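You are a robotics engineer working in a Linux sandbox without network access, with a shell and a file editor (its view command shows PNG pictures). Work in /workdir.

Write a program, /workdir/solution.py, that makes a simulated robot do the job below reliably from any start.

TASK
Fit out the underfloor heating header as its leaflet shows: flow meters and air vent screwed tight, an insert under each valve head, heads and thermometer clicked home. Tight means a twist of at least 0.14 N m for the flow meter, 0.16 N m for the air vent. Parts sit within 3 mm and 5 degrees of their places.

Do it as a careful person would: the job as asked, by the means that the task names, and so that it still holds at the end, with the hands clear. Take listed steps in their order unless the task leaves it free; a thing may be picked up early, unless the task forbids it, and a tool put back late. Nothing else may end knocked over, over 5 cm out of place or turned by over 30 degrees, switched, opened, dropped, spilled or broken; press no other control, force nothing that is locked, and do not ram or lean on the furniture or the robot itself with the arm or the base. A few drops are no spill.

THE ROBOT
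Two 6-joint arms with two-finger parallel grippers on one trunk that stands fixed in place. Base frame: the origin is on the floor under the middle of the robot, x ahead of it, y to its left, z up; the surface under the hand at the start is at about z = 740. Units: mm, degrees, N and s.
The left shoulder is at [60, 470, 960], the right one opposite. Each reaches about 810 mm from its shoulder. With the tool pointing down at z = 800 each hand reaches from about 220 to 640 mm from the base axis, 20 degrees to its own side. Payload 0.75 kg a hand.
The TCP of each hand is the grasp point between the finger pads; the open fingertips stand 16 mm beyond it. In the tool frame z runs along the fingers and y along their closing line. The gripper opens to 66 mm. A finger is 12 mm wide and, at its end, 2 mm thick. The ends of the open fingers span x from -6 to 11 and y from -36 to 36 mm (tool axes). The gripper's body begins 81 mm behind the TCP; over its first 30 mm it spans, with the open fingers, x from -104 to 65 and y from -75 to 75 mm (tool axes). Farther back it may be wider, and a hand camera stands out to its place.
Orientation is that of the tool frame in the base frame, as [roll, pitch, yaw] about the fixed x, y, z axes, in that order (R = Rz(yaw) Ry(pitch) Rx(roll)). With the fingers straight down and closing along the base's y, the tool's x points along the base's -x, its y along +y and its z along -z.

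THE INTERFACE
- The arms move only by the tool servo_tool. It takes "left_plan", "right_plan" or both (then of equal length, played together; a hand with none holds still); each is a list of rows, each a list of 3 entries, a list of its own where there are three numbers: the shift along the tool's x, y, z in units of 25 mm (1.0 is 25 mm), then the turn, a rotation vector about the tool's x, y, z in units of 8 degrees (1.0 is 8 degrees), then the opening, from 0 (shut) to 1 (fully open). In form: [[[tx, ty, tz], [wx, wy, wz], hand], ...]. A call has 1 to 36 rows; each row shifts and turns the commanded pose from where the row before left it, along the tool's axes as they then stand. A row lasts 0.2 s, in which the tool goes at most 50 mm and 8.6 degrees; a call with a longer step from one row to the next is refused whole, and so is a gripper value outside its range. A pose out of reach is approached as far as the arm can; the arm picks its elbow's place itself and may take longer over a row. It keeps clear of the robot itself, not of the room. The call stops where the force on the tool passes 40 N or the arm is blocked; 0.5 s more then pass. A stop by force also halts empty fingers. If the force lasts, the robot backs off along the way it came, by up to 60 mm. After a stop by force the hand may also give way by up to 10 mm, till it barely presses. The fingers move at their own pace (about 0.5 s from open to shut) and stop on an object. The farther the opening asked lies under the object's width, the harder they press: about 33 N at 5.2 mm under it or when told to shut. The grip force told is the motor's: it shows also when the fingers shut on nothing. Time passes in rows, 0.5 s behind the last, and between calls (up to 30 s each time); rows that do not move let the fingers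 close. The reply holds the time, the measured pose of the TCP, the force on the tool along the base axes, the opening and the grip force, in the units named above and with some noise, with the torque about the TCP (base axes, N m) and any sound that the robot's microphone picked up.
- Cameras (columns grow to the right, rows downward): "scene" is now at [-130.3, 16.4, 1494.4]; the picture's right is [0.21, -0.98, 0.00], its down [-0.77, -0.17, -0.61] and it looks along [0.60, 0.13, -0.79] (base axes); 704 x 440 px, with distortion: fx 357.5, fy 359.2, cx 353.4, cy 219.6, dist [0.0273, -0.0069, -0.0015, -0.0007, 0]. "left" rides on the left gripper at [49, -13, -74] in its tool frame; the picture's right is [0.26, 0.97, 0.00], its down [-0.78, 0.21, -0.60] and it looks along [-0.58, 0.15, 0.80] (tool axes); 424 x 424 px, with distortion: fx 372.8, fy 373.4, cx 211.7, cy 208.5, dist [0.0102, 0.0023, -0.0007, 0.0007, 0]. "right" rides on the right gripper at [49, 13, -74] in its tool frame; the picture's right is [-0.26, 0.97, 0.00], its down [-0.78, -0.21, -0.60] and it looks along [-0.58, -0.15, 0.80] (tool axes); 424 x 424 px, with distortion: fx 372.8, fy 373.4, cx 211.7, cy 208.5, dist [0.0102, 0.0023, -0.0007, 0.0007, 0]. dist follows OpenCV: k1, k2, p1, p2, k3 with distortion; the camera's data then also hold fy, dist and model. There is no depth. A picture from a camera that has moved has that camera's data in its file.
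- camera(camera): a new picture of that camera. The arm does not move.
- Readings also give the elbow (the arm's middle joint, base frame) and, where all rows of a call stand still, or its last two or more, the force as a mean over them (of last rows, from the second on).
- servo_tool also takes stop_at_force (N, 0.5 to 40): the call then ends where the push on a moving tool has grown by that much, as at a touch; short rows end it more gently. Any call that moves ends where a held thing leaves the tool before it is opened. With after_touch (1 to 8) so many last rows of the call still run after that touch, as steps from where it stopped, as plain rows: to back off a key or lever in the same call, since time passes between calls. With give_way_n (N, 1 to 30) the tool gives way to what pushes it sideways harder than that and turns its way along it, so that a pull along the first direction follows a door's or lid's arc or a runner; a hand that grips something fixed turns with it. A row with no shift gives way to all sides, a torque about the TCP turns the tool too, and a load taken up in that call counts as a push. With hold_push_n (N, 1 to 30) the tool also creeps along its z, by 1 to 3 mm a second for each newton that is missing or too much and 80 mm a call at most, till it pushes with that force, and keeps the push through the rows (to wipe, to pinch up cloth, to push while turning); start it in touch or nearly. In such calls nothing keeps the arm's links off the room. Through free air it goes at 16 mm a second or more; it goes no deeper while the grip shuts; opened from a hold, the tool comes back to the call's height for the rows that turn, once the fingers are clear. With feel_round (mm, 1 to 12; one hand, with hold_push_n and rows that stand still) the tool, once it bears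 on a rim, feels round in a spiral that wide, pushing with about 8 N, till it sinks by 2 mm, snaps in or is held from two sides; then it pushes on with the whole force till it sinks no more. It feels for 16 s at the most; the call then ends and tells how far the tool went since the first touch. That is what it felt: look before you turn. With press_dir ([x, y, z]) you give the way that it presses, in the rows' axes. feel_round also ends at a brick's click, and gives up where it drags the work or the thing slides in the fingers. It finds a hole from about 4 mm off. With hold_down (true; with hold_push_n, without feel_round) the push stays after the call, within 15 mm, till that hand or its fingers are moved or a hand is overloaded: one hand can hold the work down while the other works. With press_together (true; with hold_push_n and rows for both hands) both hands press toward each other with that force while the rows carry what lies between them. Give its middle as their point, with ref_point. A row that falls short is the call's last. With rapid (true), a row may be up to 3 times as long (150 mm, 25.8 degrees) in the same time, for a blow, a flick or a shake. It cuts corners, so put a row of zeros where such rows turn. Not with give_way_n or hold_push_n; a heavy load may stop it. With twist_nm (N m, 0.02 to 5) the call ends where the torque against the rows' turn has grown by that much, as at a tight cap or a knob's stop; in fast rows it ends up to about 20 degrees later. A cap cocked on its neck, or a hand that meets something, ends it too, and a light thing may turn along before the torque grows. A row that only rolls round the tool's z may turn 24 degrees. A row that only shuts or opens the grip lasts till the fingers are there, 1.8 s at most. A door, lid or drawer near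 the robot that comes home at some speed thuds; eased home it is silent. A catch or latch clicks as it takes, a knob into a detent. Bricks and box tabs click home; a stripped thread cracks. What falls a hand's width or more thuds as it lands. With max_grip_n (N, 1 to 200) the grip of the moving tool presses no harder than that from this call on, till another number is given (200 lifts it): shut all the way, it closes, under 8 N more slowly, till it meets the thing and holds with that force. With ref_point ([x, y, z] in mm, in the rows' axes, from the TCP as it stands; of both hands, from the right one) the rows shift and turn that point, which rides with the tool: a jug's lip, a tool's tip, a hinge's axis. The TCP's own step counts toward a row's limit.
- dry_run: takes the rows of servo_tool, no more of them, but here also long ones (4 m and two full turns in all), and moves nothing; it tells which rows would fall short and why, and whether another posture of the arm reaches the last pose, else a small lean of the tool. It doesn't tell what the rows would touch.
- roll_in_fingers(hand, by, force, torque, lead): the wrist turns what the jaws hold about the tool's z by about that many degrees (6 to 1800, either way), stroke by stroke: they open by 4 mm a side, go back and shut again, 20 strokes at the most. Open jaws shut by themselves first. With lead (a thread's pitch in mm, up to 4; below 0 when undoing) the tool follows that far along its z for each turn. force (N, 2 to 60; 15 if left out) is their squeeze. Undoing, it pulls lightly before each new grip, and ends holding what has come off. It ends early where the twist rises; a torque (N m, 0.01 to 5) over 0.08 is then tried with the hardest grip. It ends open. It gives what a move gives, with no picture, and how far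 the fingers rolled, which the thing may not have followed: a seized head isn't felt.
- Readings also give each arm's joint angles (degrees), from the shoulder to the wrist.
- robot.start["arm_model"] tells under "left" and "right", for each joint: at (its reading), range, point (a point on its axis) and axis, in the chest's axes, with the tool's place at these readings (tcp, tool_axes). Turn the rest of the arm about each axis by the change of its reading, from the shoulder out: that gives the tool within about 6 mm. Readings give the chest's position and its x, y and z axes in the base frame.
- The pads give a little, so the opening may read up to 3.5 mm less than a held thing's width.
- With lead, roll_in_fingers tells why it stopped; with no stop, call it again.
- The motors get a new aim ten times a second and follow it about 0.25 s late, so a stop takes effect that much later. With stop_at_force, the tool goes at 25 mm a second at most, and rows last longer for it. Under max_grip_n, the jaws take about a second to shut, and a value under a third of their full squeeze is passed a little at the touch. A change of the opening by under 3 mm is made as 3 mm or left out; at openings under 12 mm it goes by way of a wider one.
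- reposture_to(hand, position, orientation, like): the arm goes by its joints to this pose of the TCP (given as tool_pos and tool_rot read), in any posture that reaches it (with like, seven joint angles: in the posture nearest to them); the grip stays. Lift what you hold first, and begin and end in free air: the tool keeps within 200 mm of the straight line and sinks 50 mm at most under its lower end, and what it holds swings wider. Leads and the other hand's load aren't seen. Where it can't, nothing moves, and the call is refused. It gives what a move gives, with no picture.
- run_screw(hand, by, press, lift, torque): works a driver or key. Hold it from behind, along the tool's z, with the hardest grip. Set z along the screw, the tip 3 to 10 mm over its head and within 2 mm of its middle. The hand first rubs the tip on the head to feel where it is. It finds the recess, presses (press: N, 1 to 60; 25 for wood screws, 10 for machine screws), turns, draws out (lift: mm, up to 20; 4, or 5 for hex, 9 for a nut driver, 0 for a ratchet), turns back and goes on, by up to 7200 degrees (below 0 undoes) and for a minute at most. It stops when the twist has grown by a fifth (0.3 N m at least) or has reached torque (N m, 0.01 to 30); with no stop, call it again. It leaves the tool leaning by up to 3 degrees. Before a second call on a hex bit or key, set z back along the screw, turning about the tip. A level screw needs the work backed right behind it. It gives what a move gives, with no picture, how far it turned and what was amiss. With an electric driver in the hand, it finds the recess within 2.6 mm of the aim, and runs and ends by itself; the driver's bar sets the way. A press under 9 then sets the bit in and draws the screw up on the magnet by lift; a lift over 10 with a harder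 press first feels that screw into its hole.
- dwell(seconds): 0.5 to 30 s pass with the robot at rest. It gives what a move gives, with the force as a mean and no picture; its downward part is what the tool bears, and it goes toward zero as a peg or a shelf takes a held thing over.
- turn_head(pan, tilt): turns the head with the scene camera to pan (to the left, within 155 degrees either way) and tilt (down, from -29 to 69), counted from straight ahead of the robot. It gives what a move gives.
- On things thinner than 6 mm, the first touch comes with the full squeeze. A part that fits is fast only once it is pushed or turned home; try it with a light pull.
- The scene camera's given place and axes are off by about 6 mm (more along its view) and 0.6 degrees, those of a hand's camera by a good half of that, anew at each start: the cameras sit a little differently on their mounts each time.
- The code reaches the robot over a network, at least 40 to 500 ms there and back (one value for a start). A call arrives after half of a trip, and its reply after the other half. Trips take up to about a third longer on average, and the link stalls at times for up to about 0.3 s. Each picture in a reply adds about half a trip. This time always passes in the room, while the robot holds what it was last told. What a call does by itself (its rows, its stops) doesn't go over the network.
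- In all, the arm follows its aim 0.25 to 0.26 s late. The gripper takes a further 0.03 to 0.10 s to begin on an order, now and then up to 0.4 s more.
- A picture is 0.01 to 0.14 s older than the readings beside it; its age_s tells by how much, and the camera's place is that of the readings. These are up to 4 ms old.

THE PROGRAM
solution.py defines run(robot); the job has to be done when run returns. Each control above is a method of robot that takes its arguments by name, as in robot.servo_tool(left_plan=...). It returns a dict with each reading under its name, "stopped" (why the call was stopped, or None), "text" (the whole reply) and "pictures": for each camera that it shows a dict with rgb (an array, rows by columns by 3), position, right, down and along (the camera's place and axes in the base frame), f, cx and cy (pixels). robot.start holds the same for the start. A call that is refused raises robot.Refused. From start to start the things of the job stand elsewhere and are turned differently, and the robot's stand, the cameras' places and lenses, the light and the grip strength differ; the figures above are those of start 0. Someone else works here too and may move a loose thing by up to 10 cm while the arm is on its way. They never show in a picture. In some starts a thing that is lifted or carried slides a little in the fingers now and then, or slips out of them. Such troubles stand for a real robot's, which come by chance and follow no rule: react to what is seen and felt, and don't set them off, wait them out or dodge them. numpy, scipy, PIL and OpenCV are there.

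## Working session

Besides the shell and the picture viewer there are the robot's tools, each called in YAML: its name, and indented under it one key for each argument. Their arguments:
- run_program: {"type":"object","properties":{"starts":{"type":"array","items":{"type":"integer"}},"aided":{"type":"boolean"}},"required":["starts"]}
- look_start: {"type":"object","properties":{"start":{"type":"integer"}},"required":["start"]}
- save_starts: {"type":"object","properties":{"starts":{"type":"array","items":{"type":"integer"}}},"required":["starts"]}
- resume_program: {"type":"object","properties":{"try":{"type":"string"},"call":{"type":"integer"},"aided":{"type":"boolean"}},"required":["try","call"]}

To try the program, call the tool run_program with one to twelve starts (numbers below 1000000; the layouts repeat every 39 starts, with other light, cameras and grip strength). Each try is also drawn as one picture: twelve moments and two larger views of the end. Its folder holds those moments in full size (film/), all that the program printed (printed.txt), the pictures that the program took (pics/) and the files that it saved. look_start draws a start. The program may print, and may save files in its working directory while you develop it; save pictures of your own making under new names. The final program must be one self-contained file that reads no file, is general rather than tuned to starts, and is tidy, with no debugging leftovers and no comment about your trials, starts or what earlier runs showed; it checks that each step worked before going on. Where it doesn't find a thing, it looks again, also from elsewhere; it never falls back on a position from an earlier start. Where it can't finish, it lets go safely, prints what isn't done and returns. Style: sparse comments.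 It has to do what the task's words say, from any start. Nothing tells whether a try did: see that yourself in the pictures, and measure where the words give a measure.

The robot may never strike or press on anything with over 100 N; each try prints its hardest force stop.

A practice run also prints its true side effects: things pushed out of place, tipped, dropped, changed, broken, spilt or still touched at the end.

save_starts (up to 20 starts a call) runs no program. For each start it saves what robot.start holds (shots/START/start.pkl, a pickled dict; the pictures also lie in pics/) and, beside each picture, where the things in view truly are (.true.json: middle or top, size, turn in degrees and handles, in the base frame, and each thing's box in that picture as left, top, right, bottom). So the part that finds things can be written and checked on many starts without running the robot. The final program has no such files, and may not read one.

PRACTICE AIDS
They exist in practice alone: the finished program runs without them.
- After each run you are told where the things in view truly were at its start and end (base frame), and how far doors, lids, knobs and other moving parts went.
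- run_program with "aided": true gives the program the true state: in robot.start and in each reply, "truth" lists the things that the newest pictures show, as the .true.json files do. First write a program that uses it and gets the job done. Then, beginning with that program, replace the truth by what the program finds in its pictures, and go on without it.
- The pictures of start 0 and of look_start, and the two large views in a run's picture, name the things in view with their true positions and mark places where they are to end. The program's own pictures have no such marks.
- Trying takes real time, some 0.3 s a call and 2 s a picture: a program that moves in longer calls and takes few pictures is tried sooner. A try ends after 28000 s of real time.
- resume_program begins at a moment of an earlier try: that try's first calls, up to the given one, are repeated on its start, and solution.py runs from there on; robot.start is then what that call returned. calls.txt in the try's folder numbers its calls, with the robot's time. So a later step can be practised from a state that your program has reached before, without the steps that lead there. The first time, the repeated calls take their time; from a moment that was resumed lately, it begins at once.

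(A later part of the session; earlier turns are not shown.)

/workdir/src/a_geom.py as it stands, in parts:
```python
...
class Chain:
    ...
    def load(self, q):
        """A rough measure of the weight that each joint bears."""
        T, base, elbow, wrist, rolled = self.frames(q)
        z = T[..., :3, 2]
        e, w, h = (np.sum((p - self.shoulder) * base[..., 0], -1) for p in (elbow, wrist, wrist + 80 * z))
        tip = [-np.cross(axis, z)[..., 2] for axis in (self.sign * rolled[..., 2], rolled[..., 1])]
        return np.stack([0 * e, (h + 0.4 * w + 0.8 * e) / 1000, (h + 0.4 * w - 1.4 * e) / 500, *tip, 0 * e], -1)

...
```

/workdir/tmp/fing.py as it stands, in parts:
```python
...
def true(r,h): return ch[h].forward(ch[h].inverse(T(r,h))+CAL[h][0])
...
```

```bash
cd /workdir && cat src/d_sight.py src/e_arm.py
```

```text
# ---------------------------------------------------------------- pictures

# material: typical colour, spread of its brightness, spread of its hue
LOOKS = {
    TABLE: ((72, 88, 106), 0.25, 0.04), BRASS: ((150, 112, 40), 0.45, 0.10), BORE: ((80, 48, 10), 0.45, 0.15),
    STEEL: ((150, 145, 138), 0.45, 0.06), RED: ((165, 45, 42), 0.30, 0.12), BLUE: ((48, 80, 145), 0.30, 0.10),
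    WOOD: ((140, 108, 72), 0.35, 0.05), WHITE: ((185, 183, 178), 0.20, 0.03), GREY: ((90, 92, 94), 0.25, 0.04),
    BLACK: ((30, 30, 31), 0.40, 0.06), GLASS: ((135, 140, 143), 0.25, 0.06), PAPER: ((170, 163, 152), 0.30, 0.08),
    HAND: ((30, 28, 26), 0.45, 0.06), OTHER: ((100, 100, 100), 0.60, 0.30),
}
COLOUR, SHADE, TINT = (np.array([LOOKS[m][k] for m in sorted(LOOKS)], float) for k in range(3))


def contrasts():
    """For each two materials, the mix of R, G and B that tells them apart best."""
    spread = (SHADE ** 2)[:, None, None] * COLOUR[:, :, None] * COLOUR[:, None]
    spread += ((TINT * norm(COLOUR, axis=1)) ** 2)[:, None, None] * np.eye(3)
    return unit(np.linalg.solve(spread[:, None] + spread[None], (COLOUR[None] - COLOUR[:, None])[..., None])[..., 0])


CONTRAST = contrasts()


def camera_pose(picture):
    axes = np.array([picture["right"], picture["down"], picture["along"]]).T
    return pose(Rotation.from_matrix(axes).as_matrix(), picture["position"])


class View:
    """A picture with the camera's pose and what hides parts of it."""

    def __init__(self, picture, T, cover=()):
        self.T, self.cover = T, list(cover)
        self.f, self.c = np.array([picture["f"], picture["fy"]]), np.array([picture["cx"], picture["cy"]])
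        self.dist = picture["dist"]
        self.rgb = cv2.GaussianBlur(picture["rgb"].astype(np.float32), (0, 0), 0.6)
        self.size = np.array(self.rgb.shape[1::-1])

    @property
    def eye(self):
        return self.T[:3, 3]

    def moved(self, T, cover):
        view = copy.copy(self)
        view.T, view.cover = T, list(cover)
        return view

    def bend(self, n):
        k1, k2, p1, p2, _ = self.dist
        x, y = n[..., 0], n[..., 1]
        r = np.minimum(x * x + y * y, 2.0)
        s = 1 + k1 * r + k2 * r * r
        return np.stack([x * s + 2 * p1 * x * y + p2 * (r + 2 * x * x), y * s + p1 * (r + 2 * y * y) + 2 * p2 * x * y], -1)

    def pixels(self, X):
        return self.bend(X[..., :2] / np.maximum(X[..., 2:], 1.0)) * self.f + self.c

    def project(self, P):
        return self.pixels((P - self.eye) @ self.T[:3, :3])

    def rays(self, uv):
        n = goal = (uv - self.c) / self.f
        for _ in range(3):
            n = n + goal - self.bend(n)
        return unit(np.concatenate([n, np.ones(n.shape[:-1] + (1,))], -1)) @ self.T[:3, :3].T

    def inside(self, uv, rim=0):
        return np.all((uv >= rim) & (uv <= self.size - 1 - rim), -1)

    def cast(self, bodies, uv):
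        return cast(list(bodies) + self.cover, self.eye, self.rays(uv))


def sample(image, uv):
    flat = uv.reshape(-1, 2).astype(np.float32)
    grid = np.resize(flat, (len(flat) // 1024 + 1, 1024, 2))
    out = cv2.remap(image, grid, None, cv2.INTER_LINEAR, borderMode=cv2.BORDER_REPLICATE)
    return out.reshape((-1,) + image.shape[2:])[:len(flat)].reshape(uv.shape[:-1] + image.shape[2:])


class Outline:
    """Points on the edges of a body that a view should show."""

    def __init__(self, view, body, others=(), spacing=4.0):
        eye = apply(inv(body.T), view.eye)
        parts = [p.edges(eye, spacing * max(norm(eye - p.middle), 40) / view.f[0]) for p in body.pieces]
        P, D = (np.vstack(x) for x in zip(*parts))
        W = apply(body.T, P)
        uv = view.project(W)
        i = np.flatnonzero(view.inside(uv, 4))
        bodies = [body, *others]
        i = i[cast(bodies + view.cover, view.eye, unit(W[i] - view.eye))[0] > norm(W[i] - view.eye, axis=1) - 0.4]
        n = unit(view.project(W[i] + 0.1 * D[i] @ body.T[:3, :3].T) - uv[i])[:, ::-1] * [1, -1]
        _, stuff, face, owner = (x.reshape(2, -1) for x in view.cast(bodies, np.vstack([uv[i] - n, uv[i] + n])))
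        keep = (face[0] != face[1]) & (owner == 0).any(0) & (owner < len(bodies)).all(0) & (stuff != HAND).any(0)
        self.index = i[keep]
        self.view, self.P, self.uv, self.n, self.stuff = view, P[self.index], uv[self.index], n[keep], stuff[:, keep]
        self.plain = (self.stuff[0] == self.stuff[1]) | (self.stuff == OTHER).any(0)
        self.mix = np.where(self.plain[:, None], unit(np.ones(3)), CONTRAST[self.stuff[0], self.stuff[1]])

    def search(self, reach):
        """Keeps the strongest steps in colour across each point."""
        s = np.arange(-reach - 1.5, reach + 1.6, 0.5)
        line = self.uv[:, None] + s[:, None] * self.n[:, None]
        side = 1.3 * (self.n[:, ::-1] * [1, -1])[:, None]
        rgb = sum(sample(self.view.rgb, line + k * side) for k in (-1, 0, 1)) / 3
        value = np.einsum("nsc,nc->ns", rgb, self.mix)
        step = (value[:, 4:] - value[:, :-4] + value[:, 3:-1] - value[:, 1:-3]) / 3
        step = np.where(self.plain[:, None], np.abs(step), step)
        a, b, c = step[:, :-2], step[:, 1:-1], step[:, 2:]
        strength = np.where((b > a) & (b >= c), b / (rgb[:, 3:-3].mean(-1) + 25), 0)
        place = s[3:-3] + 0.25 * (a - c) / np.minimum(a + c - 2 * b, -1e-6) * (strength > 0)
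        best = np.argsort(-strength, 1)[:, :5]
        self.place = np.take_along_axis(place, best, 1)
        strength = np.maximum(np.take_along_axis(strength, best, 1), 0)
        self.strength = strength ** 2 / (strength ** 2 + 0.045 ** 2) * np.where(self.plain, 0.4, 1.0)[:, None]
        self.strength *= np.sqrt(strength / np.maximum(strength[:, :1], 1e-6))
        return self

    def offsets(self, X):
        """How far the points lie along their normals, given in the camera's frame."""
        return np.sum((self.view.pixels(X) - self.uv) * self.n, -1)

    def pull(self, at, width):
        """For points at these offsets: the way to the likeliest edge, and its weight."""
        gap = self.place - at[:, None]
        weight = self.strength / (1 + (gap / width) ** 2) ** 2
        k = weight.argmax(1)[:, None]
        return np.take_along_axis(gap, k, 1)[:, 0], np.take_along_axis(weight, k, 1)[:, 0]


def fit(body, views, others=(), spread=(20, 20, 20, 8, 8, 8), passes=((10, 6), (5, 3), (3, 1.5)), pivot=None, near=None):
    """Moves the body onto its edges in the views. It may leave `near` by about `spread`, in the pivot's axes.

    Returns how well the edges agree (0 to 1) and the information about the pose."""
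    near = body.T if near is None else near
    pivot = near if pivot is None else pivot
    rest, stiff = inv(pivot) @ near, 1 / np.square(spread, dtype=float)
    x, agreement, H = twist_of(inv(pivot) @ body.T @ inv(rest)), 0.0, np.zeros((6, 6))
    for reach, width in passes:
        lines = [o.search(reach) for o in (Outline(v, body, others) for v in views) if len(o.P) > 8]
        if not lines:
            return 0.0, H
        steps = [pivot @ twist(x + e) @ rest for e in 0.01 * np.eye(6)]
        slopes = [np.array([o.offsets(apply(inv(o.view.T) @ T, o.P)) for T in steps]).T / 0.01 for o in lines]
        A, dx = np.vstack(slopes), np.zeros(6)
        for narrow in np.linspace(1, 0.6, 8):
            gap, w = (np.concatenate(z) for z in zip(*(o.pull(J @ dx, width * narrow) for o, J in zip(lines, slopes))))
            H = A.T @ (A * w[:, None]) / (2 + width * width)
            dx += np.linalg.solve(H + np.diag(stiff), A.T @ (w * gap) / (2 + width * width) - stiff * (x + dx))
        x = x + dx
        body.T = pivot @ twist(x) @ rest
        agreement = w.sum() / sum(np.where(o.plain, 0.4, 1.0).sum() for o in lines)
    return agreement, H


def likeliest(view, body, poses, others=(), blur=2.5, keep=4):
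    """The few poses, among many with a similar look, whose edges best suit the blurred picture."""
    line = Outline(view, body, others, 2 * blur)
    pick = np.random.default_rng(0).permutation(np.flatnonzero(~line.plain | line.plain.all()))[:350]
    soft = cv2.GaussianBlur(view.rgb, (0, 0), blur)
    slope = np.dstack([g / (soft.mean(-1, keepdims=True) + 25) for g in np.gradient(soft, axis=(1, 0))]) * blur
    mix = (line.n[pick, :, None] * line.mix[pick, None]).reshape(-1, 6).astype(np.float32)
    scores = []
    for some in np.array_split(poses, len(poses) // 1000 + 1):
        uv = view.pixels(apply(inv(view.T) @ some, line.P[pick]))
        at = np.clip(np.round(uv).astype(int), 0, view.size - 1)
        step = np.einsum("knc,nc->kn", slope[at[..., 1], at[..., 0]], mix)
        scores.append((np.tanh(np.where(line.plain[pick], np.abs(step), step) / 0.08) * view.inside(uv)).sum(1))
    scores, found = np.concatenate(scores), []
    marks = view.pixels(apply(inv(view.T) @ poses, line.P[pick[:6]]))
    for _ in range(keep if len(pick) else 0):
        k = scores.argmax()
        found.append(poses[k])
        scores[norm(marks - marks[k], axis=-1).max(-1) < 5 * blur] = -np.inf
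    return found


def acquire(view, body, poses, others=(), blur=2.5, **limits):
    """Fits the body from the likeliest of these poses and keeps the best fit."""
    best = (0.0, np.zeros((6, 6)), body.T)
    for T in likeliest(view, body, poses, others, blur):
        body.T = T
        result = fit(body, [view], others, passes=((int(4 * blur), 3 * blur), (6, 4), (4, 2.5), (3, 1.5)), **limits)
        best = max(best, (*result, body.T), key=lambda r: r[0])
    body.T = best[2]
    return best[:2]


def grid(*ranges):
    return np.stack(np.meshgrid(*ranges, indexing="ij"), -1).reshape(-1, len(ranges))


def span(reach, step):
    return np.arange(-reach, reach + step / 2, step)
# ---------------------------------------------------------------- the arms

OPEN = 66.0
PER_ROW = np.array([3.0, 2.5, 3.0, 5.0, 4.0, 6.0])


def lattice(corners, step):
    """Points on the faces of a six-sided block; its corners are given in the order of itertools.product."""
    c = np.reshape(corners, (2, 2, 2, 3)).astype(float)
    counts = [int(np.ceil(norm(np.diff(c, axis=k), axis=-1).max() / step)) + 1 for k in range(3)]
    f = grid(*(np.linspace(0, 1, n) for n in counts))
    f = f[np.isin(f, (0, 1)).any(1)]
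    w = np.stack([1 - f, f], -1)
    return np.einsum("ni,nj,nk,ijkc->nc", w[:, 0], w[:, 1], w[:, 2], c)


def hull(opening, side):
    """Points on the hand, and the room that each of them needs."""
    def block(xs, ys, zs, step=22):
        return lattice(list(itertools.product(xs, ys, zs)), step)

    tip = lattice(fingers(opening, -14)[0].corners, 6.5)
    root = fingers(opening)[0].corners[4:]
    finger = np.vstack([lattice(np.vstack([fingers(opening, -20)[0].corners[4:], root]), 13),
                        block((-28, 28), opening / 2 + np.array([4, 26]), (-70, -48), 20)])
    body = np.vstack([block((-36, 36), (-73, 73), (-97, -75)), block((-36, 36), (-40, 40), (-235, -120), 30),
                      block((38, 63), -13 * side + np.array([-14, 14]), (-98, -70), 16),
                      block((-108, -55), (-22, 22), (-135, -86), 25)])
    parts = [(tip, 0.0), (tip * [1, -1, 1], 0.0), (finger, 3.0), (finger * [1, -1, 1], 3.0), (body, 7.0)]
    return np.vstack([p for p, _ in parts]), np.concatenate([np.full(len(p), m) for p, m in parts])


class Slack:
    """Learns how far friction and weight leave each joint behind its command, for either way of moving."""

    def __init__(self):
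        self.x = np.array([[0, 0, 0.13, 0], [0.8, -1.5, 0.5, 0.8], [-0.1, 0, 0.1, 0.4],
                           [0, -0.3, 0.2, 0], [0.05, -0.45, 0.22, 0], [0, 0, 0.15, 0]])
        self.P = np.tile(np.diag(np.square([0.2, 0.25, 0.12, 0.2])), (6, 1, 1))

    @staticmethod
    def terms(load, way):
        return np.stack([np.ones_like(load), load, way, way * np.abs(load)], -1)

    def lag(self, load, way):
        return np.sum(self.terms(load, way) * self.x, -1)

    def doubt(self, amount):
        self.P[:, 0, 0] += np.square(amount)

    def learn(self, load, way, lag, noise):
        a = self.terms(load, way)
        Pa = np.einsum("jkl,jl->jk", self.P, a)
        gain = Pa / (np.sum(a * Pa, 1) + noise ** 2)[:, None]
        self.x += gain * np.clip(lag - self.lag(load, way), -1.5, 1.5)[:, None]
        self.P -= gain[:, :, None] * Pa[:, None]


class Arm:
    """Poses and joint angles are the true ones: the readings plus the calibrated offsets."""

    def __init__(self, robot, name):
        self.robot, self.name, self.side = robot, name, 1 if name == "left" else -1
        self.chain = Chain(robot.start["arm_model"][name], robot.start["chest position"])
        self.offset, self.slack, self.way = np.zeros(6), Slack(), np.zeros(6)
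        self.take(robot.start)
        self.command, self.synced = self.read, False
        self.given_mount = self.mount = inv(self.read) @ camera_pose(robot.start["pictures"][name])
        self.opening, self.force, self.heard = OPEN, 200, ""

    def take(self, reply):
        self.reply = reply
        turned = Rotation.from_euler("xyz", reply[self.name + "_tool_rot"], degrees=True).as_matrix()
        self.read = pose(turned, reply[self.name + "_tool_pos"])
        self.width = reply[self.name + "_grip_width"]
        rough = np.array(reply[self.name + "_joint angles"])[JOINTS]
        fine = self.chain.inverse(self.read)
        self.angles = fine if np.all(np.abs(fine - rough) < 2) else rough

    @property
    def q(self):
        return self.angles + self.offset

    @property
    def T(self):
        return self.chain.forward(self.q)

    def solve(self, T):
        return self.chain.inverse(T)

    def ease(self, q):
        """Degrees to the nearest joint limit, stretched elbow or straight wrist."""
        q = q - self.offset
        low, high = np.maximum(self.chain.limits[:, 0] + 4, [-110, -60, 24, -170, 12, -170]), self.chain.limits[:, 1] - 5
        return np.nan_to_num(np.minimum(q - low, high - q).min(-1), nan=-99.0)

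    def look(self):
        picture = self.robot.camera(camera=self.name)["pictures"][self.name]
        T = self.T
        return View(picture, T @ self.mount, [Body(fingers(self.width, -62, 0.5), T)])

    def send(self, aims, **options):
        """Plays commanded poses, one a row. Returns whether they were all played."""
        rows, last = [], self.command
        for aim in aims:
            x = twist_of(inv(last) @ aim)
            n = int(max(norm(x[:3]) / 48, norm(x[3:]) / 8.4)) + 1
            for T in blend(last, aim, np.arange(1, n + 1) / n):
                x, last = twist_of(inv(last) @ T), T
                rows.append([(x[:3] / 25).tolist(), (x[3:] / 8).tolist(), self.opening / OPEN])
        for k in range(0, len(rows), 36):
            self.take(self.robot.servo_tool(**{self.name + "_plan": rows[k:k + 36]}, max_grip_n=self.force, **options))
            self.heard += self.reply["text"]
            if self.reply["stopped"]:
                self.command, self.synced, self.way = self.read, False, np.zeros(6)
                self.slack.doubt(0.5)
                return False
        self.command = last
        return True

    def sync(self):
        """Makes the command known again; in free air only."""
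        if not self.synced:
            T = self.chain.forward(self.angles + self.slack.lag(self.chain.load(self.q), np.zeros(6)))
            rot = Rotation.from_matrix(T[:3, :3]).as_euler("xyz", degrees=True)
            self.take(self.robot.reposture_to(hand=self.name, position=T[:3, 3].tolist(), orientation=rot.tolist(),
                                              like=self.reply[self.name + "_joint angles"]))
            self.command, self.synced, self.way = T, True, np.zeros(6)

    def play(self, Q, free=True, extra=0.0, rest=0, **options):
        """Follows joint angles, one set a row, with the command led by the joints' slack."""
        Q, before = np.vstack([self.q, Q]), self.angles
        ways, way, turned = [], self.way, Q[0]
        for q in Q[1:]:
            moves = np.abs(q - turned) > 0.025
            way, turned = np.where(moves, np.sign(q - turned), way), np.where(moves, q, turned)
            ways.append(way)
        ways = np.array(ways[:1] + ways)
        aims = Q - self.offset + self.slack.lag(self.chain.load(Q), ways) + extra
        aims = np.vstack([aims[int(np.array_equal(ways[0], self.way)):]] + [aims[-1]] * rest)
        done = self.send(self.chain.forward(aims), **options)
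        if done:
            moved = np.abs(np.diff(Q, axis=0)).sum(0)
            self.slack.doubt(0.02 + 0.015 * np.sqrt(moved.max()))
            noise = 0.05 + np.array([0, 0, 0, 0.06, 0, 0.06]) / max(np.sin(np.radians(self.q[4])), 0.1)
            if free:
                slid = ((self.angles - before) * way > 0.06) | (moved > 1) | ((Q[-1] - self.q) * way > 0.1)
                self.slack.learn(self.chain.load(self.q), way, aims[-1] - self.angles, np.where(slid, noise, 99.0))
            self.way = way
        return done

    def joint_line(self, a, b, pace=1.0):
        n = int(np.abs((b - a) / PER_ROW).max() / pace) + 1
        return a + np.arange(1, n + 1)[:, None] / n * (b - a)

    def move(self, T, step=6.0, **options):
        """Goes straight to a pose, `step` mm a row."""
        x = twist_of(inv(self.T) @ T)
        n = int(max(norm(x[:3]), 3 * norm(x[3:])) / step) + 1
        Q = self.solve(blend(self.T, T, np.arange(1, n + 1) / n))
        if self.ease(Q).min() < -9:
            raise Trouble("a straight move leaves the arm's reach")
        return self.play(Q, **options)

    def error(self, T):
        return np.r_[T[:3, 3] - self.T[:3, 3], turn_of(T[:3, :3] @ self.T[:3, :3].T)]

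    def settle(self, T, within=0.5, tries=5):
        """Corrects until the readings show the pose."""
        weight = np.array([1, 1, 1, 0.6, 0.6, 0.6])
        for _ in range(tries):
            e = self.error(T) * weight
            if norm(e) < within:
                return True
            J = self.chain.jacobian(self.q) * weight[:, None]
            self.play([self.q + np.linalg.solve(J.T @ J + 0.05 * np.eye(6), J.T @ e)], rest=1)
        return norm(self.error(T) * weight) < within

    def hand(self, opening, force=200):
        self.opening, self.force = float(np.clip(opening, 0, OPEN)), force
        self.send([self.command])

    def room(self, T, bodies, opening=None, load=None, cap=30.0):
        """The least room round the hand, and round points that it carries, at each pose."""
        points, need = hull(self.width if opening is None else opening, self.side)
        if load is not None:
            points, need = np.vstack([points, load]), np.r_[need, np.zeros(len(load))]
        poses = T.reshape(-1, 4, 4)
        chunks = np.array_split(poses, len(poses) // 300 + 1)
        return np.concatenate([(gaps(apply(c, points), bodies, cap + 7) - need).min(-1) for c in chunks]).reshape(T.shape[:-2])

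    def travel(self, q, bodies, load=None, pace=1.0):
        """Goes by the joints, with the shoulder raised on the way as far as obstacles ask."""
        self.sync()
        lift, best = np.array([0, 1.0, 0, 0, 0, 0]), None
        ends = self.room(self.chain.forward(np.array([self.q, q])), bodies, load=load)
        for a, b in sorted(itertools.product((0, 5, 11, 20, 32), repeat=2), key=sum):
            stops = [self.q, self.q - a * lift, q - b * lift, q]
            Q = np.vstack([self.joint_line(u, v, pace) for u, v in zip(stops, stops[1:]) if norm(u - v) > 1e-6] or [q[None]])
            T = self.chain.forward(Q)
            way = np.cumsum(norm(np.diff(T[:, :3, 3], axis=0, prepend=self.T[None, :3, 3]), axis=1))
            need = np.minimum(25, np.minimum(ends[0] - 2 + way / 6, ends[1] - 2 + (way[-1] - way) / 6))
            spare = (self.room(T, bodies, load=load) - need).min()
            if best is None or spare > best[0]:
                best = spare, Q
            if spare >= 0:
                break
        if best[0] < -20:
            raise Trouble("no free way for the arm")
        if not self.play(best[1], rest=1):
            raise Trouble("the arm was stopped on its way: %s" % self.reply["stopped"])
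```

```bash
cd /workdir && cat src/f_calib.py tmp/exp1.py tmp/lib.py; cat runs/008_start0/printed.txt | head -80
```

```text
# ---------------------------------------------------------------- calibration

def hand_poses(rng, n, tilts):
    """Random orientations of the tool, tilted from straight down by so many degrees."""
    lean = turn(heading(rng.uniform(0, 360, n)) * rng.uniform(*tilts, n)[:, None])
    return lean @ about(EZ, rng.uniform(0, 360, n)) @ np.diag([-1.0, 1, -1])


def viewpoints(arm, rng, target, distances, tilts, n=1500):
    """Reachable poses that put the target into the free part of the hand camera's picture."""
    R = hand_poses(rng, n, tilts)
    ray = unit(np.c_[rng.uniform(-0.1, 0.1, n), rng.uniform(-0.22, 0.02, n), np.ones(n)])
    seen = apply(arm.mount, ray * rng.uniform(*distances, n)[:, None])
    T = pose(R, target - (R @ seen[..., None])[..., 0])
    q = arm.solve(T)
    ok = (arm.ease(q) > 6) & (np.abs(q[:, 3]) < 110) & (np.abs(q[:, 5]) < 150)
    return T[ok], q[ok]


class Calibration:
    """Finds the header's pose, the joints' offsets and the cameras' mounts from views of the header and the fingers."""

    SPREAD = np.r_[25, 25, 4, 2, np.tile(np.r_[[2.5] * 6, 3, 3, 5, 0.4, 0.4, 0.4], 2)]

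    def __init__(self, arms, header):
        self.arms, self.header, self.guess = arms, header, header.T[:3, 3] * [1, 1, 0] + TOP * EZ
        self.x, self.sights, self.tips = np.zeros(28), [[] for _ in arms], [None for _ in arms]

    @staticmethod
    def whiten(information, floor):
        spread = np.linalg.inv(information + 1e-4 * np.eye(6)) + np.diag(np.square(floor))
        return np.linalg.cholesky(np.linalg.inv(spread)).T

    def unpack(self, x):
        own = x[4:].reshape(2, 12)
        mounts = [arm.given_mount @ twist(p[6:]) for arm, p in zip(self.arms, own)]
        return pose(about(EZ, x[3]), self.guess + x[:3]), own[:, :6], mounts

    def misfit(self, x):
        header, offsets, mounts = self.unpack(x)
        out = [x / self.SPREAD]
        for arm, offset, mount, sights, tips in zip(self.arms, offsets, mounts, self.sights, self.tips):
            if tips:
                out.append(tips[1] @ twist_of(inv(mount) @ tips[0]))
            if sights:
                angles, seen, weight = map(np.array, zip(*sights))
                E = inv(arm.chain.forward(angles + offset) @ mount) @ header @ seen
                out.append((weight @ np.c_[E[:, :3, 3], turn_of(E[:, :3, :3])][..., None]).ravel())
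        return np.concatenate(out)

    def solve(self):
        self.x = least_squares(self.misfit, self.x, loss="soft_l1", f_scale=1.5, x_scale=self.SPREAD).x
        self.header.T, offsets, mounts = self.unpack(self.x)
        for arm, offset, mount in zip(self.arms, offsets, mounts):
            arm.offset, arm.mount = offset, mount

    def see_fingers(self, arm, views):
        hand, backdrop = Body(fingers(arm.width, -55)), [Body([box(PAPER, (-900, 900), (-900, 900), (200, 210))])]
        views = [view.moved(arm.given_mount, ()) for view in views]
        limits = dict(spread=(3, 3, 5, 0.4, 0.4, 0.4), pivot=arm.given_mount, near=np.eye(4))
        shifts = grid(span(9, 0.75), span(9, 0.75), span(12, 2)) @ arm.given_mount[:3, :3].T
        acquire(views[0], hand, pose(None, shifts), backdrop, **limits)
        agreement, information = fit(hand, views, backdrop, passes=((4, 2.5), (3, 1.5)), **limits)
        if agreement > 0.3:
            floor = [0.25, 0.25, 0.4, 0.15, 0.15, 0.15]
            self.tips[self.arms.index(arm)] = inv(hand.T) @ arm.given_mount, self.whiten(information / len(views), floor)
            self.solve()
        return agreement

    def see_header(self, arm, view, others, doubt):
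        """Adds a view in which the header may be off by `doubt` degrees."""
        body = Body(HEADER, self.header.T)
        if doubt > 1:
            turns = grid(span(doubt, 0.6), span(doubt, 0.6), span(min(doubt, 6), 2))
            poses = view.T @ pose(turn(turns)) @ inv(view.T) @ body.T
            agreement, information = acquire(view, body, poses, others, spread=(40, 40, 40, 8, 8, 8), pivot=view.T)
        else:
            agreement, information = fit(body, [view], others, (3, 3, 3, 1, 1, 1), ((6, 4), (4, 2.5), (3, 1.5)), view.T)
        if agreement > 0.24:
            sight = arm.angles, inv(body.T) @ view.T, self.whiten(information, [0.2, 0.2, 0.2, 0.06, 0.06, 0.06])
            self.sights[self.arms.index(arm)].append(sight)
            self.solve()
        return agreement

    def best_views(self, arm, rng, bodies, count):
        """Postures that tell most about the offsets, in an order with little travel."""
        middle = apply(self.header.T, np.array([-10, 30.0 * arm.side, 55]))
        T, q = viewpoints(arm, rng, middle, (190, 300), (0, 65), 2500)
        eyes = (T @ arm.mount)[:, :3, 3]
        ok = (arm.room(T, bodies, OPEN, cap=60) > 45) & (unit(eyes - middle)[:, 2] > 0.45)
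        q = q[ok]
        camera = arm.chain.forward(q) @ arm.mount
        moved = [arm.chain.forward(q + e) @ arm.mount for e in np.eye(6)] + [camera @ twist(e) for e in np.eye(6)]
        moved += [shifted(camera, e) for e in np.eye(3)]
        E = inv(camera) @ np.array(moved)
        A = np.concatenate([E[..., :3, 3] / 0.6, turn_of(E[..., :3, :3].reshape(-1, 3, 3)).reshape(15, -1, 3) / 0.12], -1)
        gains, known, chosen = np.einsum("ank,bnk->nab", A, A), np.diag(1 / np.square([2.5] * 6 + [0.3] * 6 + [20, 20, 3])), []
        for _ in range(min(count, len(q))):
            k = np.linalg.slogdet(known + gains)[1].argmax()
            known, gains[k] = known + gains[k], 0
            chosen.append(q[k])
        order = [arm.q]
        while chosen:
            order.append(chosen.pop(int(np.argmin([np.abs((c - order[-1]) / PER_ROW).max() for c in chosen]))))
        return order[1:]
import pickle,time
np.set_printoptions(suppress=True,linewidth=220,precision=2)
def park(arm): return arm.solve(pose(np.diag([-1.,1,-1])@about(EZ,0),[300,400*arm.side,1020]))
def run(robot):
    rng=np.random.default_rng(0); arms=[Arm(robot,h) for h in('left','right')]
    p=robot.start['pictures']['scene']; v=View(p,camera_pose(p)); header=Body(HEADER,pose(None,[540,20,TOP]))
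    a,_=acquire(v,header,pose(None,grid(span(160,5),span(200,5),[0])+[540,20,TOP]),[Body(BENCH,header.T)],blur=1.5,spread=(20,20,8,.7,.7,2))
    cal=Calibration(arms,header); cal.solve(); print('header',a,twist_of(header.T))
    world=lambda:[header,Body(LEAFLET,header.T),Body(BENCH,header.T)]
    for arm in arms: arm.travel(park(arm),world()); print('park',arm.error(arm.chain.forward(park(arm))),arm.reply['t'])
    log=[]
    for arm in arms:
        p=robot.start['pictures'][arm.name]; views=[View(p,np.eye(4))]; print('fingers',cal.see_fingers(arm,views),cal.x[4:].reshape(2,12)[:,6:])
        t=time.process_time(); Q=cal.best_views(arm,rng,world(),7); print('plan',time.process_time()-t)
        for k,q in enumerate(Q):
            arm.travel(q,world()); e=q-arm.q; v=arm.look(); views.append(v); t=time.process_time()
            a=cal.see_header(arm,v,world()[1:],10 if k<2 else 5); print(arm.name,q.round(),'err',e,'agree',round(a,2),'hdr',twist_of(header.T)[[0,1,2,5]],'off',arm.offset,round(time.process_time()-t,1),arm.reply['t'])
            log.append((arm.name,v,arm.angles))
        print('fingers',cal.see_fingers(arm,views),cal.x[4:].reshape(2,12)[:,6:]); print('misfit',cal.misfit(cal.x)[28:].std())
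        for tilt,port in((45,1),(55,2)):
            P=apply(header.T,np.array([FLOW_X,LOOPS_Y[port] if arm.side>0 else END_Y,150])); b=bearing(P-arm.chain.shoulder)
            T=pose(about(EZ,b+5)@about(EY,-tilt)@np.diag([-1.,1,-1]),P); q=arm.solve(T); print('q',q,arm.ease(q))
            if arm.ease(q)<-5: continue
            arm.travel(q,world()); print(' travel',arm.error(T))
            for dz in(0,-20,-3,-3,3,20):
                T=shifted(T,[0,0,dz])
                if dz: arm.move(T); print(' move',dz,arm.error(T))
                for i in range(4):
                    if arm.settle(T,.4,1): break
                    print('    settle',arm.error(T))
            print(arm.slack.x.T)
        arm.travel(park(arm),world())
    print(robot.dwell(seconds=.5)['t'])
    pickle.dump((cal.x,cal.guess,[(n,v.__dict__|{'cover':[]},a) for n,v,a in log]),open('log.pkl','wb'))
import glob,pickle,sys,time,json,os,warnings
for _f in sorted(glob.glob('/workdir/src/*.py')): exec(compile(open(_f).read(),_f,'exec'))
np.set_printoptions(suppress=True,linewidth=220,precision=2)
def canvas(view,s=2,gamma=.75):
    return cv2.resize((255*np.clip(view.rgb/255,0,1)**gamma).astype(np.uint8),None,fx=s,fy=s,interpolation=cv2.INTER_CUBIC)
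def dots(im,uv,s,col=(0,255,0)):
    col=np.broadcast_to(col,(len(uv),3))
    for p,c in zip(uv,col):
        x,y=((p+.5)*s-.5).round().astype(int)
        if 0<=x<im.shape[1]-1 and 0<=y<im.shape[0]-1: im[y:y+1+(s>2.5),x:x+1+(s>2.5)]=c
    return im
def sheet(ims,cols,f='/workdir/tmp/a.png'):
    H=max(i.shape[0] for i in ims);W=max(i.shape[1] for i in ims)
    ims=[cv2.copyMakeBorder(np.ascontiguousarray(i),0,H-i.shape[0],0,W-i.shape[1],0) for i in ims]
    while len(ims)%cols: ims.append(np.zeros((H,W,3),np.uint8))
    cv2.imwrite(f,np.vstack([np.hstack(ims[i:i+cols]) for i in range(0,len(ims),cols)])[...,::-1])
def overlay(view,bodies,others=(),s=2,rot=True,text=''):
    im=canvas(view,s)
    for b in bodies:
        o=Outline(view,b,[x for x in list(bodies)+list(others) if x is not b],2.0); dots(im,o.uv,s,np.where(o.plain[:,None],(255,0,255),(0,255,0)))
    if rot and im.shape[0]==im.shape[1]: im=im[::-1,::-1].copy()
    cv2.putText(im,text,(3,16),0,.55,(255,255,0),1)
    return im
header 0.4687177774903778 [503.06  71.67 740.     0.     0.     0.  ]
park [ 0.9 -0.4  5.1 -0.5 -1.1 -0.1] 5.8
park [-0.6 -0.4  5.8  0.1 -1.1 -0. ] 12.0
fingers 0.8745112982306715 [[-3.11 -2.31  1.67  0.09  0.07  0.14]
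 [ 0.    0.    0.    0.    0.    0.  ]]
plan 0.563263694
left [ 28.   3. 138.  85.  31. -46.] err [ 0.09 -0.54  0.16 -0.05 -0.2   0.19] agree 0.47 hdr [506.81  69.36 737.26  -0.59] off [-0.85 -0.68  0.8   0.04 -0.94  2.36] 0.9 17.7
left [ 13.  14. 126. 106.  40. 103.] err [ 0.17  0.01 -0.21  0.06 -0.21 -0.4 ] agree 0.53 hdr [506.47  68.07 734.5   -0.07] off [-0.15 -0.18  1.08  2.42 -1.56  0.71] 0.9 25.7
left [36. 57. 30. 21. 92. 81.] err [-0.02  0.47 -0.7  -0.17  0.71  0.5 ] agree 0.47 hdr [508.25  67.24 735.9   -0.15] off [-0.21 -0.17  0.55  1.47 -1.55  1.68] 0.6 35.0
left [ 72.  58.  53. -55. 102.   8.] err [-0.11 -0.14 -0.04 -0.06  0.07 -0.26] agree 0.48 hdr [508.2   67.21 735.69  -0.16] off [-0.24 -0.18  0.59  1.48 -1.53  1.64] 0.7 44.0
left [  16.   56.   43.   37.   91. -115.] err [ 0.11 -0.2   1.13 -0.04 -0.6   0.38] agree 0.47 hdr [508.31  67.29 735.78  -0.18] off [-0.25 -0.15  0.55  1.47 -1.53  1.62] 0.6 52.4
left [  68.   50.   48.  -59.   85. -126.] err [ 0.06  0.14  0.09 -0.12 -0.02  0.11] agree 0.49 hdr [508.29  67.33 735.6   -0.18] off [-0.26 -0.15  0.56  1.46 -1.54  1.6 ] 0.6 59.6
left [ 65.  18. 115. -88.  51. -78.] err [-0.07  0.16 -0.5   0.41  0.21 -0.39] agree 0.51 hdr [508.26  67.37 735.45  -0.18] off [-0.26 -0.13  0.56  1.46 -1.53  1.6 ] 0.6 66.7
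fingers 0.817652112722914 [[-3.33 -3.27  1.46  0.09  0.3   0.18]
 [ 0.    0.    0.    0.    0.    0.  ]]
misfit 0.599658823991632
q [ 38.72  33.64  86.39 -17.03  15.82  21.02] 5.350833541347882
 travel [-1.22  0.04  2.26 -0.09 -0.1  -0.12]
    settle [ 0.84  0.4  -0.98  0.2  -0.05  0.08]
    settle [ 0.8  -0.51  0.41 -0.04 -0.24  0.2 ]
    settle [ 0.03 -0.39  0.03 -0.1  -0.08  0.17]
    settle [ 0.03 -0.39  0.03 -0.1  -0.08  0.17]
 move -20 [ 0.57  0.79 -0.55 -0.39 -0.15  0.36]
    settle [ 0.28  0.96 -0.37 -0.03 -0.04  0.27]
    settle [ 0.07  0.45  0.12 -0.03 -0.04  0.26]
    settle [ 0.19 -0.2   0.97  0.02 -0.18  0.38]
    settle [-0.05  0.18  0.24  0.07 -0.21  0.44]
 move -3 [ 0.52  0.87  0.14 -0.09 -0.01  0.3 ]
    settle [ 0.47  0.28  0.76 -0.2   0.19  0.4 ]
    settle [ 0.51 -0.77  1.21  0.03 -0.38 -0.49]
    settle [-0.55  0.33 -0.49  0.09  0.19 -0.17]
    settle [ 0.3  -0.19  0.48  0.32 -0.22 -0.46]
 move -3 [-0.32 -0.12 -0.14  0.09 -0.03 -0.05]
 move 3 [ 1.07 -0.4   1.48  0.08 -0.41 -0.33]
    settle [-0.31  0.77 -0.54  0.32  0.29  0.05]
    settle [-1.09 -0.15 -0.96 -0.19  0.64  0.14]
    settle [ 0.46 -0.05 -0.17 -0.03  0.02 -0.26]
    settle [-0.31  0.54 -0.77  0.04  0.35 -0.1 ]
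 move 20 [ 0.57  0.31  0.84 -0.1  -0.09  0.17]
    settle [-0.26  0.3  -0.28  0.08 -0.22 -0.02]
    settle [-0.34  0.   -0.27  0.02 -0.05  0.04]
    settle [-0.34  0.   -0.27  0.02 -0.05  0.04]
    settle [-0.34  0.   -0.27  0.02 -0.05  0.04]
[[ 0.07 -0.16  0.02 -0.33 -0.08  0.46]
 [ 0.   -1.64 -0.17 -0.28 -0.21  0.  ]
 [ 0.12  0.45  0.    0.2   0.33  0.03]
 [ 0.    0.78  0.35  0.01 -0.34  0.  ]]
q [ 42.78  38.39  83.44 -58.5    6.41  62.18] -4.054186891953926
 travel [ 1.16  1.02 -0.26  0.14  0.09  0.2 ]
    settle [-0.87 -1.36  0.04  0.16 -0.06 -0.33]
    settle [-0.85 -0.79 -0.58  0.12  0.38 -0.2 ]
    settle [ 0.13 -0.5   0.27  0.28  0.13 -0.2 ]
    settle [-0.63 -0.39 -0.44  0.11  0.37 -0.3 ]
 move -20 [-0.89  0.19 -1.66 -0.14  0.31  0.11]
    settle [-0.78 -0.02  0.05 -0.01  0.03 -0.18]
    settle [ 0.51 -0.43  1.69 -0.33 -0.23  0.14]
    settle [ 0.09 -1.02  1.29 -0.24 -0.31 -0.2 ]
    settle [ 0.28  0.01  0.55 -0.12 -0.09  0.02]
 move -3 [ 0.37  0.05 -0.04  0.03 -0.11  0.08]
 move -3 [-0.05 -1.05  0.33 -0.11 -0.02  0.02]
    settle [ 0.12  0.49 -0.52  0.09 -0.22 -0.06]
    settle [ 0.21  0.4  -0.16 -0.14 -0.13  0.11]
    settle [ 0.21  0.4  -0.16 -0.14 -0.13  0.11]
    settle [ 0.21  0.4  -0.16 -0.14 -0.13  0.11]
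 move 3 [ 0.21  0.4   0.68  0.07 -0.07 -0.03]
    settle [ 0.1   0.02  0.74 -0.19  0.06  0.17]
    settle [ 0.1   0.02  0.74 -0.19  0.06  0.17]
    settle [ 0.1   0.02  0.74 -0.19  0.06  0.17]
    settle [ 0.1   0.02  0.74 -0.19  0.06  0.17]
 move 20 [ 0.4   0.51 -0.13  0.15 -0.08  0.17]
    settle [-0.19  0.5  -0.77 -0.07  0.34  0.33]
[[ 0.13 -0.07 -0.12 -0.21  0.18  0.37]
 [ 0.   -1.64 -0.18 -0.29 -0.08  0.  ]
 [ 0.11  0.44  0.    0.18  0.15  0.03]
 [ 0.    0.79  0.35  0.02 -0.07  0.  ]]
fingers 0.8678585344691858 [[-3.33 -3.27  1.46  0.09  0.3   0.18]
 [ 2.3   0.34 -5.61 -0.03 -0.06  0.21]]
plan 0.25407035499999964
right [ 54.  17. 112. -79.  21. -13.] err [ 0.04 -0.37 -0.04 -0.49 -0.01  0.84] agree 0.4 hdr [511.33  70.81 735.47   0.25] off [-2.73  0.13  0.12  2.46 -1.    3.4 ] 1.1 165.9
right [  70.   35.   91.  -90.   43. -109.] err [-0.04  0.13 -0.33  0.71 -0.22 -0.81] agree 0.48 hdr [506.98  66.16 735.73  -0.4 ] off [-1.65 -0.75  1.21  3.41  0.94  3.59] 0.9 172.2
```

```bash
cd /workdir && grep -v settle runs/008_start0/printed.txt | tail -42; echo ------; grep -v -e settle -e move runs/008_start24/printed.txt | head -70
```

```text
 move 3 [ 0.21  0.4   0.68  0.07 -0.07 -0.03]
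 move 20 [ 0.4   0.51 -0.13  0.15 -0.08  0.17]
[[ 0.13 -0.07 -0.12 -0.21  0.18  0.37]
 [ 0.   -1.64 -0.18 -0.29 -0.08  0.  ]
 [ 0.11  0.44  0.    0.18  0.15  0.03]
 [ 0.    0.79  0.35  0.02 -0.07  0.  ]]
fingers 0.8678585344691858 [[-3.33 -3.27  1.46  0.09  0.3   0.18]
 [ 2.3   0.34 -5.61 -0.03 -0.06  0.21]]
plan 0.25407035499999964
right [ 54.  17. 112. -79.  21. -13.] err [ 0.04 -0.37 -0.04 -0.49 -0.01  0.84] agree 0.4 hdr [511.33  70.81 735.47   0.25] off [-2.73  0.13  0.12  2.46 -1.    3.4 ] 1.1 165.9
right [  70.   35.   91.  -90.   43. -109.] err [-0.04  0.13 -0.33  0.71 -0.22 -0.81] agree 0.48 hdr [506.98  66.16 735.73  -0.4 ] off [-1.65 -0.75  1.21  3.41  0.94  3.59] 0.9 172.2
right [  74.   54.   53.  -66.   68. -146.] err [-0.02  0.34 -0.32 -0.3   0.19  0.08] agree 0.46 hdr [508.42  67.88 735.92  -0.21] off [-1.7  -0.5   0.59  4.25  0.88  2.6 ] 0.6 177.8
right [ 30.  58.  37.  25.  78. -96.] err [0.05 0.04 0.06 0.07 0.05 0.48] agree 0.45 hdr [509.25  69.23 736.73  -0.12] off [-1.84 -0.19  0.04  4.37  0.64  2.18] 0.6 185.0
right [ 68.  58.  37. -31.  92.  19.] err [-0.05  0.34 -0.89  0.1  -0.03 -0.62] agree 0.48 hdr [510.    70.24 736.69  -0.05] off [-1.84 -0.18 -0.06  4.51  0.57  2.06] 0.6 192.2
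right [ 24.  45.  65.  73.  54. 124.] err [-0.11 -0.21  0.99 -0.02 -0.07  0.46] agree 0.47 hdr [509.49  69.82 736.89  -0.14] off [-1.81 -0.17 -0.04  4.49  0.65  2.14] 0.6 203.7
right [ 37.  19. 115.  98.  38. -36.] err [ 0.12 -0.39  0.37 -0.33 -0.44  0.2 ] agree 0.45 hdr [509.23  69.8  737.37  -0.2 ] off [-1.79 -0.22 -0.02  4.49  0.68  2.22] 0.6 211.6
fingers 0.7628812462953272 [[-3.4  -3.22  0.99  0.06  0.38  0.21]
 [ 2.4  -0.68 -6.53 -0.22 -0.19  0.23]]
misfit 1.2958874984077848
q [ 40.82  41.88  70.65  11.52  23.07 -15.12] 10.391614234752645
 travel [ 2.13  2.    5.24  0.09 -0.56  0.16]
 move -20 [-0.18  0.82 -0.04  0.3   0.06  0.16]
 move -3 [ 0.66 -0.13  0.79  0.41 -0.09 -0.21]
 move -3 [-0.46 -0.03 -1.22 -0.15  0.32 -0.03]
 move 3 [ 1.72 -0.03  2.38  0.22 -0.4   0.06]
 move 20 [ 1.11 -0.04  0.47 -0.1  -0.43 -0.17]
[[ 0.01 -0.1  -0.64 -0.4  -0.07  0.33]
 [ 0.   -1.48 -0.22 -0.34  0.07  0.  ]
 [ 0.11  0.59  0.07  0.07  0.17  0.15]
 [ 0.    0.79  0.25 -0.07 -0.04  0.  ]]
q [ 40.53  40.16  79.58  45.12   7.68 -48.68] -4.997041802180601
 travel [-0.75 -1.97 -2.98 -0.16  0.41 -0.4 ]
 move -20 [-0.3   1.    0.67  0.25  0.09  0.12]
 move -3 [ 0.54 -0.82 -0.15 -0.01 -0.01 -0.2 ]
 move -3 [-0.51  0.52 -1.4  -0.04  0.17  0.08]
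 move 3 [ 0.21  0.16  0.17 -0.17 -0.03 -0.06]
 move 20 [-0.12 -0.17 -0.02 -0.29  0.03  0.06]
[[ 0.05 -0.12 -0.61 -1.13 -0.04  1.1 ]
 [ 0.   -1.48 -0.23 -0.34  0.09  0.  ]
 [ 0.1   0.59  0.09  0.06  0.1   0.16]
 [ 0.    0.79  0.24 -0.07  0.06  0.  ]]
298.4
------
header 0.39879832709696317 [604.95 -82.3  740.     0.     0.     0.  ]
park [ 0.2 -0.4  4.9 -0.5 -0.9  0. ] 7.3
park [ 0.6 -0.4  4.5  0.4 -1.2 -0.1] 11.7
fingers 0.9192498329755763 [[-4.11  0.63 -1.75 -0.09  0.04 -0.07]
 [ 0.    0.    0.    0.    0.    0.  ]]
plan 0.126485768
left [ 40.  28.  98.  62.  26. -11.] err [ 0.27 -0.65 -0.05 -0.24 -0.17  0.22] agree 0.47 hdr [603.93 -84.16 740.27   0.14] off [-0.06 -0.03 -0.37  0.67  0.16  0.13] 0.9 17.0
left [ 65.  53.  43. -34.  71.  51.] err [-0.06  0.42 -0.43 -0.36  0.3   0.14] agree 0.46 hdr [604.46 -83.14 736.54  -0.26] off [-0.53  0.43 -0.33  1.81  0.69 -1.72] 0.9 23.3
left [46. 52. 32.  3. 79. 24.] err [-0.1   0.39  0.    0.46 -0.08 -0.32] agree 0.53 hdr [603.47 -82.59 738.18  -0.2 ] off [-0.49  0.03  0.02  1.98  0.7  -1.77] 0.6 27.2
left [ 24.  39.  78.  81.  41. 108.] err [ 0.24 -0.36 -0.06 -0.26  0.02  0.21] agree 0.52 hdr [603.45 -82.42 737.42  -0.24] off [-0.54  0.09 -0.01  1.95  0.61 -1.82] 0.6 35.6
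left [ 29.  36.  86.  92.  25. 132.] err [-0.28 -0.31  0.34 -0.69  0.15  0.6 ] agree 0.54 hdr [603.39 -82.45 737.21  -0.23] off [-0.53  0.11 -0.01  1.94  0.61 -1.8 ] 0.6 38.6
left [  62.   50.   56.  -69.   54. -111.] err [-0.02  0.58 -0.66  0.81 -0.13 -0.76] agree 0.54 hdr [603.57 -82.6  736.71  -0.22] off [-0.52  0.17 -0.06  1.89  0.57 -1.77] 0.6 58.5
left [  63.   53.   55.  -72.   52. -122.] err [-0.01 -0.02  0.12  0.07  0.09 -0.23] agree 0.5 hdr [603.41 -82.38 736.87  -0.24] off [-0.53  0.11  0.01  1.89  0.58 -1.8 ] 0.6 60.8
fingers 0.8563576762356139 [[-4.13 -0.01 -1.96 -0.13  0.21 -0.05]
 [ 0.    0.    0.    0.    0.    0.  ]]
misfit 0.5897538638984665
q [42.84 72.73   nan -5.52 51.33  7.77] -99.0
q [45.86 75.17   nan -8.13 39.04  9.92] -99.0
fingers 0.8773356607089172 [[-4.13 -0.01 -1.96 -0.13  0.21 -0.05]
 [ 0.84 -1.87  2.53 -0.04  0.06  0.04]]
plan 0.31799699099999934
right [ 10.  22. 109.  77.  58. -33.] err [-0.17 -0.45 -0.27  0.01  0.47 -0.29] agree 0.43 hdr [607.85 -78.06 736.79   0.22] off [ 1.11 -0.48  1.05 -1.55 -2.07  1.03] 1.0 74.2
right [  9.  25.  97.  76.  46. 100.] err [ 0.22 -0.06 -0.26 -0.42  0.08  0.77] agree 0.52 hdr [607.58 -78.29 736.89   0.2 ] off [ 1.02 -0.43  0.84 -1.87 -1.88  1.26] 0.9 81.1
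right [ 7. 56. 35. 57. 84. 94.] err [ 0.03  0.3  -0.43  0.23  0.14  0.37] agree 0.54 hdr [609.74 -76.05 736.85   0.41] off [ 1.19  0.12 -0.06 -2.14 -1.75  1.6 ] 0.6 87.7
right [ 21.  59.  31.  23.  94. -42.] err [-0.   -0.58  1.48  0.3  -0.72 -0.63] agree 0.49 hdr [609.79 -76.35 736.27   0.4 ] off [ 1.13  0.22 -0.04 -2.06 -1.72  1.45] 0.6 94.3
right [  61.   47.   58.  -65.   72. -131.] err [ 0.01  0.57 -0.77 -0.13  0.3   0.26] agree 0.54 hdr [609.75 -76.49 736.24   0.4 ] off [ 1.13  0.22 -0.05 -2.09 -1.71  1.47] 0.6 103.0
right [  58.   34.   91.  -81.   50. -132.] err [ 0.01  0.24 -0.21 -0.02 -0.15  0.03] agree 0.5 hdr [609.66 -76.63 736.25   0.4 ] off [ 1.11  0.21 -0.04 -2.09 -1.68  1.46] 0.5 107.2
right [ 51.  22. 104. -65.  46.   7.] err [ 0.12  0.01  0.13 -0.28  0.2   0.02] agree 0.47 hdr [609.52 -76.65 736.49   0.4 ] off [ 1.11  0.18 -0.01 -2.07 -1.68  1.47] 0.6 114.0
fingers 0.8109039866613501 [[-4.13 -0.04 -1.87 -0.12  0.21 -0.06]
 [ 0.57 -2.84  2.06 -0.24  0.12  0.12]]
misfit 0.6376829626613127
q [ 25.41  42.14  70.36  11.5   23.1  -15.1 ] 12.774101050116588
 travel [-0.34  0.52  3.18  0.55 -0.11 -0.24]
[[-0.04 -0.02 -0.38  0.09  0.01 -0.01]
 [ 0.   -1.75  0.03 -0.38 -0.55  0.  ]
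 [ 0.09  0.54  0.06  0.18  0.24  0.21]
 [ 0.    0.62  0.32 -0.16 -0.12  0.  ]]
q [ 25.13  40.42  79.3   44.98   7.69 -48.54] -2.6297611727599772
 travel [-1.23 -0.38 -0.77  0.06  0.19  0.07]
[[ 0.01 -0.03 -0.24  1.17  0.06 -0.99]
 [ 0.   -1.77  0.04 -0.38 -0.6   0.  ]
 [ 0.08  0.56  0.14  0.19  0.08  0.2 ]
 [ 0.    0.62  0.26 -0.18  0.08  0.  ]]
201.2
```

View /workdir/start0/pics/000_scene.png

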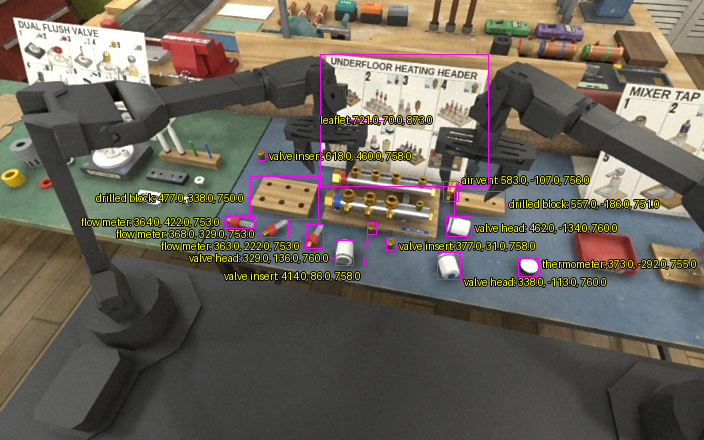

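```bash
cd /workdir && python3 -c "
import json
for t in json.load(open('shots/0/pics/000_scene.true.json'))['things']: print(t)
"; ls shots/0/pics runs/008_start0 runs/008_start0/film
```

```text
{'name': 'valve insert', 'centre': [618.0, 460.0, 758.0], 'size': [22.0, 22.0, 36.0], 'yaw': -131.0, 'tilt': 0, 'foot_top_z': [740.0, 776.0], 'box': [257, 149, 265, 160]}
{'name': 'valve insert', 'centre': [414.0, 86.0, 758.0], 'size': [22.0, 22.0, 36.0], 'yaw': 119.0, 'tilt': 0, 'foot_top_z': [740.0, 776.0], 'box': [367, 222, 376, 234]}
{'name': 'valve insert', 'centre': [377.0, 31.0, 758.0], 'size': [22.0, 22.0, 36.0], 'yaw': -17.0, 'tilt': 0, 'foot_top_z': [740.0, 776.0], 'box': [386, 237, 395, 250]}
{'name': 'flow meter', 'centre': [363.0, 222.0, 753.0], 'size': [26.0, 26.0, 72.0], 'yaw': -13.0, 'tilt': 90, 'foot_top_z': [740.0, 766.0], 'box': [306, 224, 323, 248]}
{'name': 'valve head', 'centre': [462.0, -134.0, 760.0], 'size': [40.0, 40.0, 54.0], 'yaw': 82.0, 'tilt': 89, 'foot_top_z': [740.0, 780.0], 'box': [446, 216, 471, 236]}
{'name': 'flow meter', 'centre': [368.0, 329.0, 753.0], 'size': [26.0, 26.0, 72.0], 'yaw': -38.0, 'tilt': 90, 'foot_top_z': [740.0, 766.0], 'box': [261, 219, 288, 237]}
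{'name': 'valve head', 'centre': [329.0, 136.0, 760.0], 'size': [40.0, 40.0, 54.0], 'yaw': -174.0, 'tilt': 89, 'foot_top_z': [740.0, 780.0], 'box': [335, 240, 353, 265]}
{'name': 'flow meter', 'centre': [364.0, 422.0, 753.0], 'size': [26.0, 26.0, 72.0], 'yaw': -91.0, 'tilt': 90, 'foot_top_z': [740.0, 766.0], 'box': [226, 216, 254, 228]}
{'name': 'valve head', 'centre': [338.0, -113.0, 760.0], 'size': [40.0, 40.0, 54.0], 'yaw': 18.0, 'tilt': 89, 'foot_top_z': [740.0, 780.0], 'box': [437, 252, 460, 279]}
{'name': 'air vent', 'centre': [583.0, -107.0, 756.0], 'size': [32.0, 32.0, 71.0], 'yaw': -100.0, 'tilt': 90, 'foot_top_z': [733.0, 778.0], 'box': [443, 181, 458, 201]}
{'name': 'thermometer', 'centre': [373.0, -292.0, 755.0], 'size': [40.0, 40.0, 30.0], 'yaw': 123.0, 'tilt': 0, 'foot_top_z': [740.0, 770.0], 'box': [518, 258, 538, 276]}
{'name': 'drilled block', 'centre': [477.0, 338.0, 750.0], 'size': [160.0, 110.0, 20.0], 'yaw': -90.0, 'tilt': 0, 'foot_top_z': [740.0, 759.0], 'box': [250, 176, 318, 219]}
{'name': 'drilled block', 'centre': [557.0, -186.0, 751.0], 'size': [125.0, 50.0, 22.0], 'yaw': -90.0, 'tilt': 0, 'foot_top_z': [740.0, 761.0], 'box': [454, 191, 505, 217]}
{'name': 'leaflet', 'centre': [721.0, 70.0, 873.0], 'size': [420.0, 193.0, 265.0], 'yaw': -90.0, 'tilt': 0, 'foot_top_z': [740.0, 1005.0], 'box': [320, 54, 488, 186]}
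runs/008_start0:
calls.txt
film
film.png
log.pkl
pics
printed.txt
solution.py

runs/008_start0/film:
00_0s.png
01_18s.png
02_44s.png
03_67s.png
04_89s.png
05_106s.png
06_120s.png
07_141s.png
08_172s.png
09_218s.png
10_257s.png
11_299s.png

shots/0/pics:
000_left.json
000_left.png
000_left.true.json
000_right.json
000_right.png
000_right.true.json
000_scene.json
000_scene.png
000_scene.true.json
```

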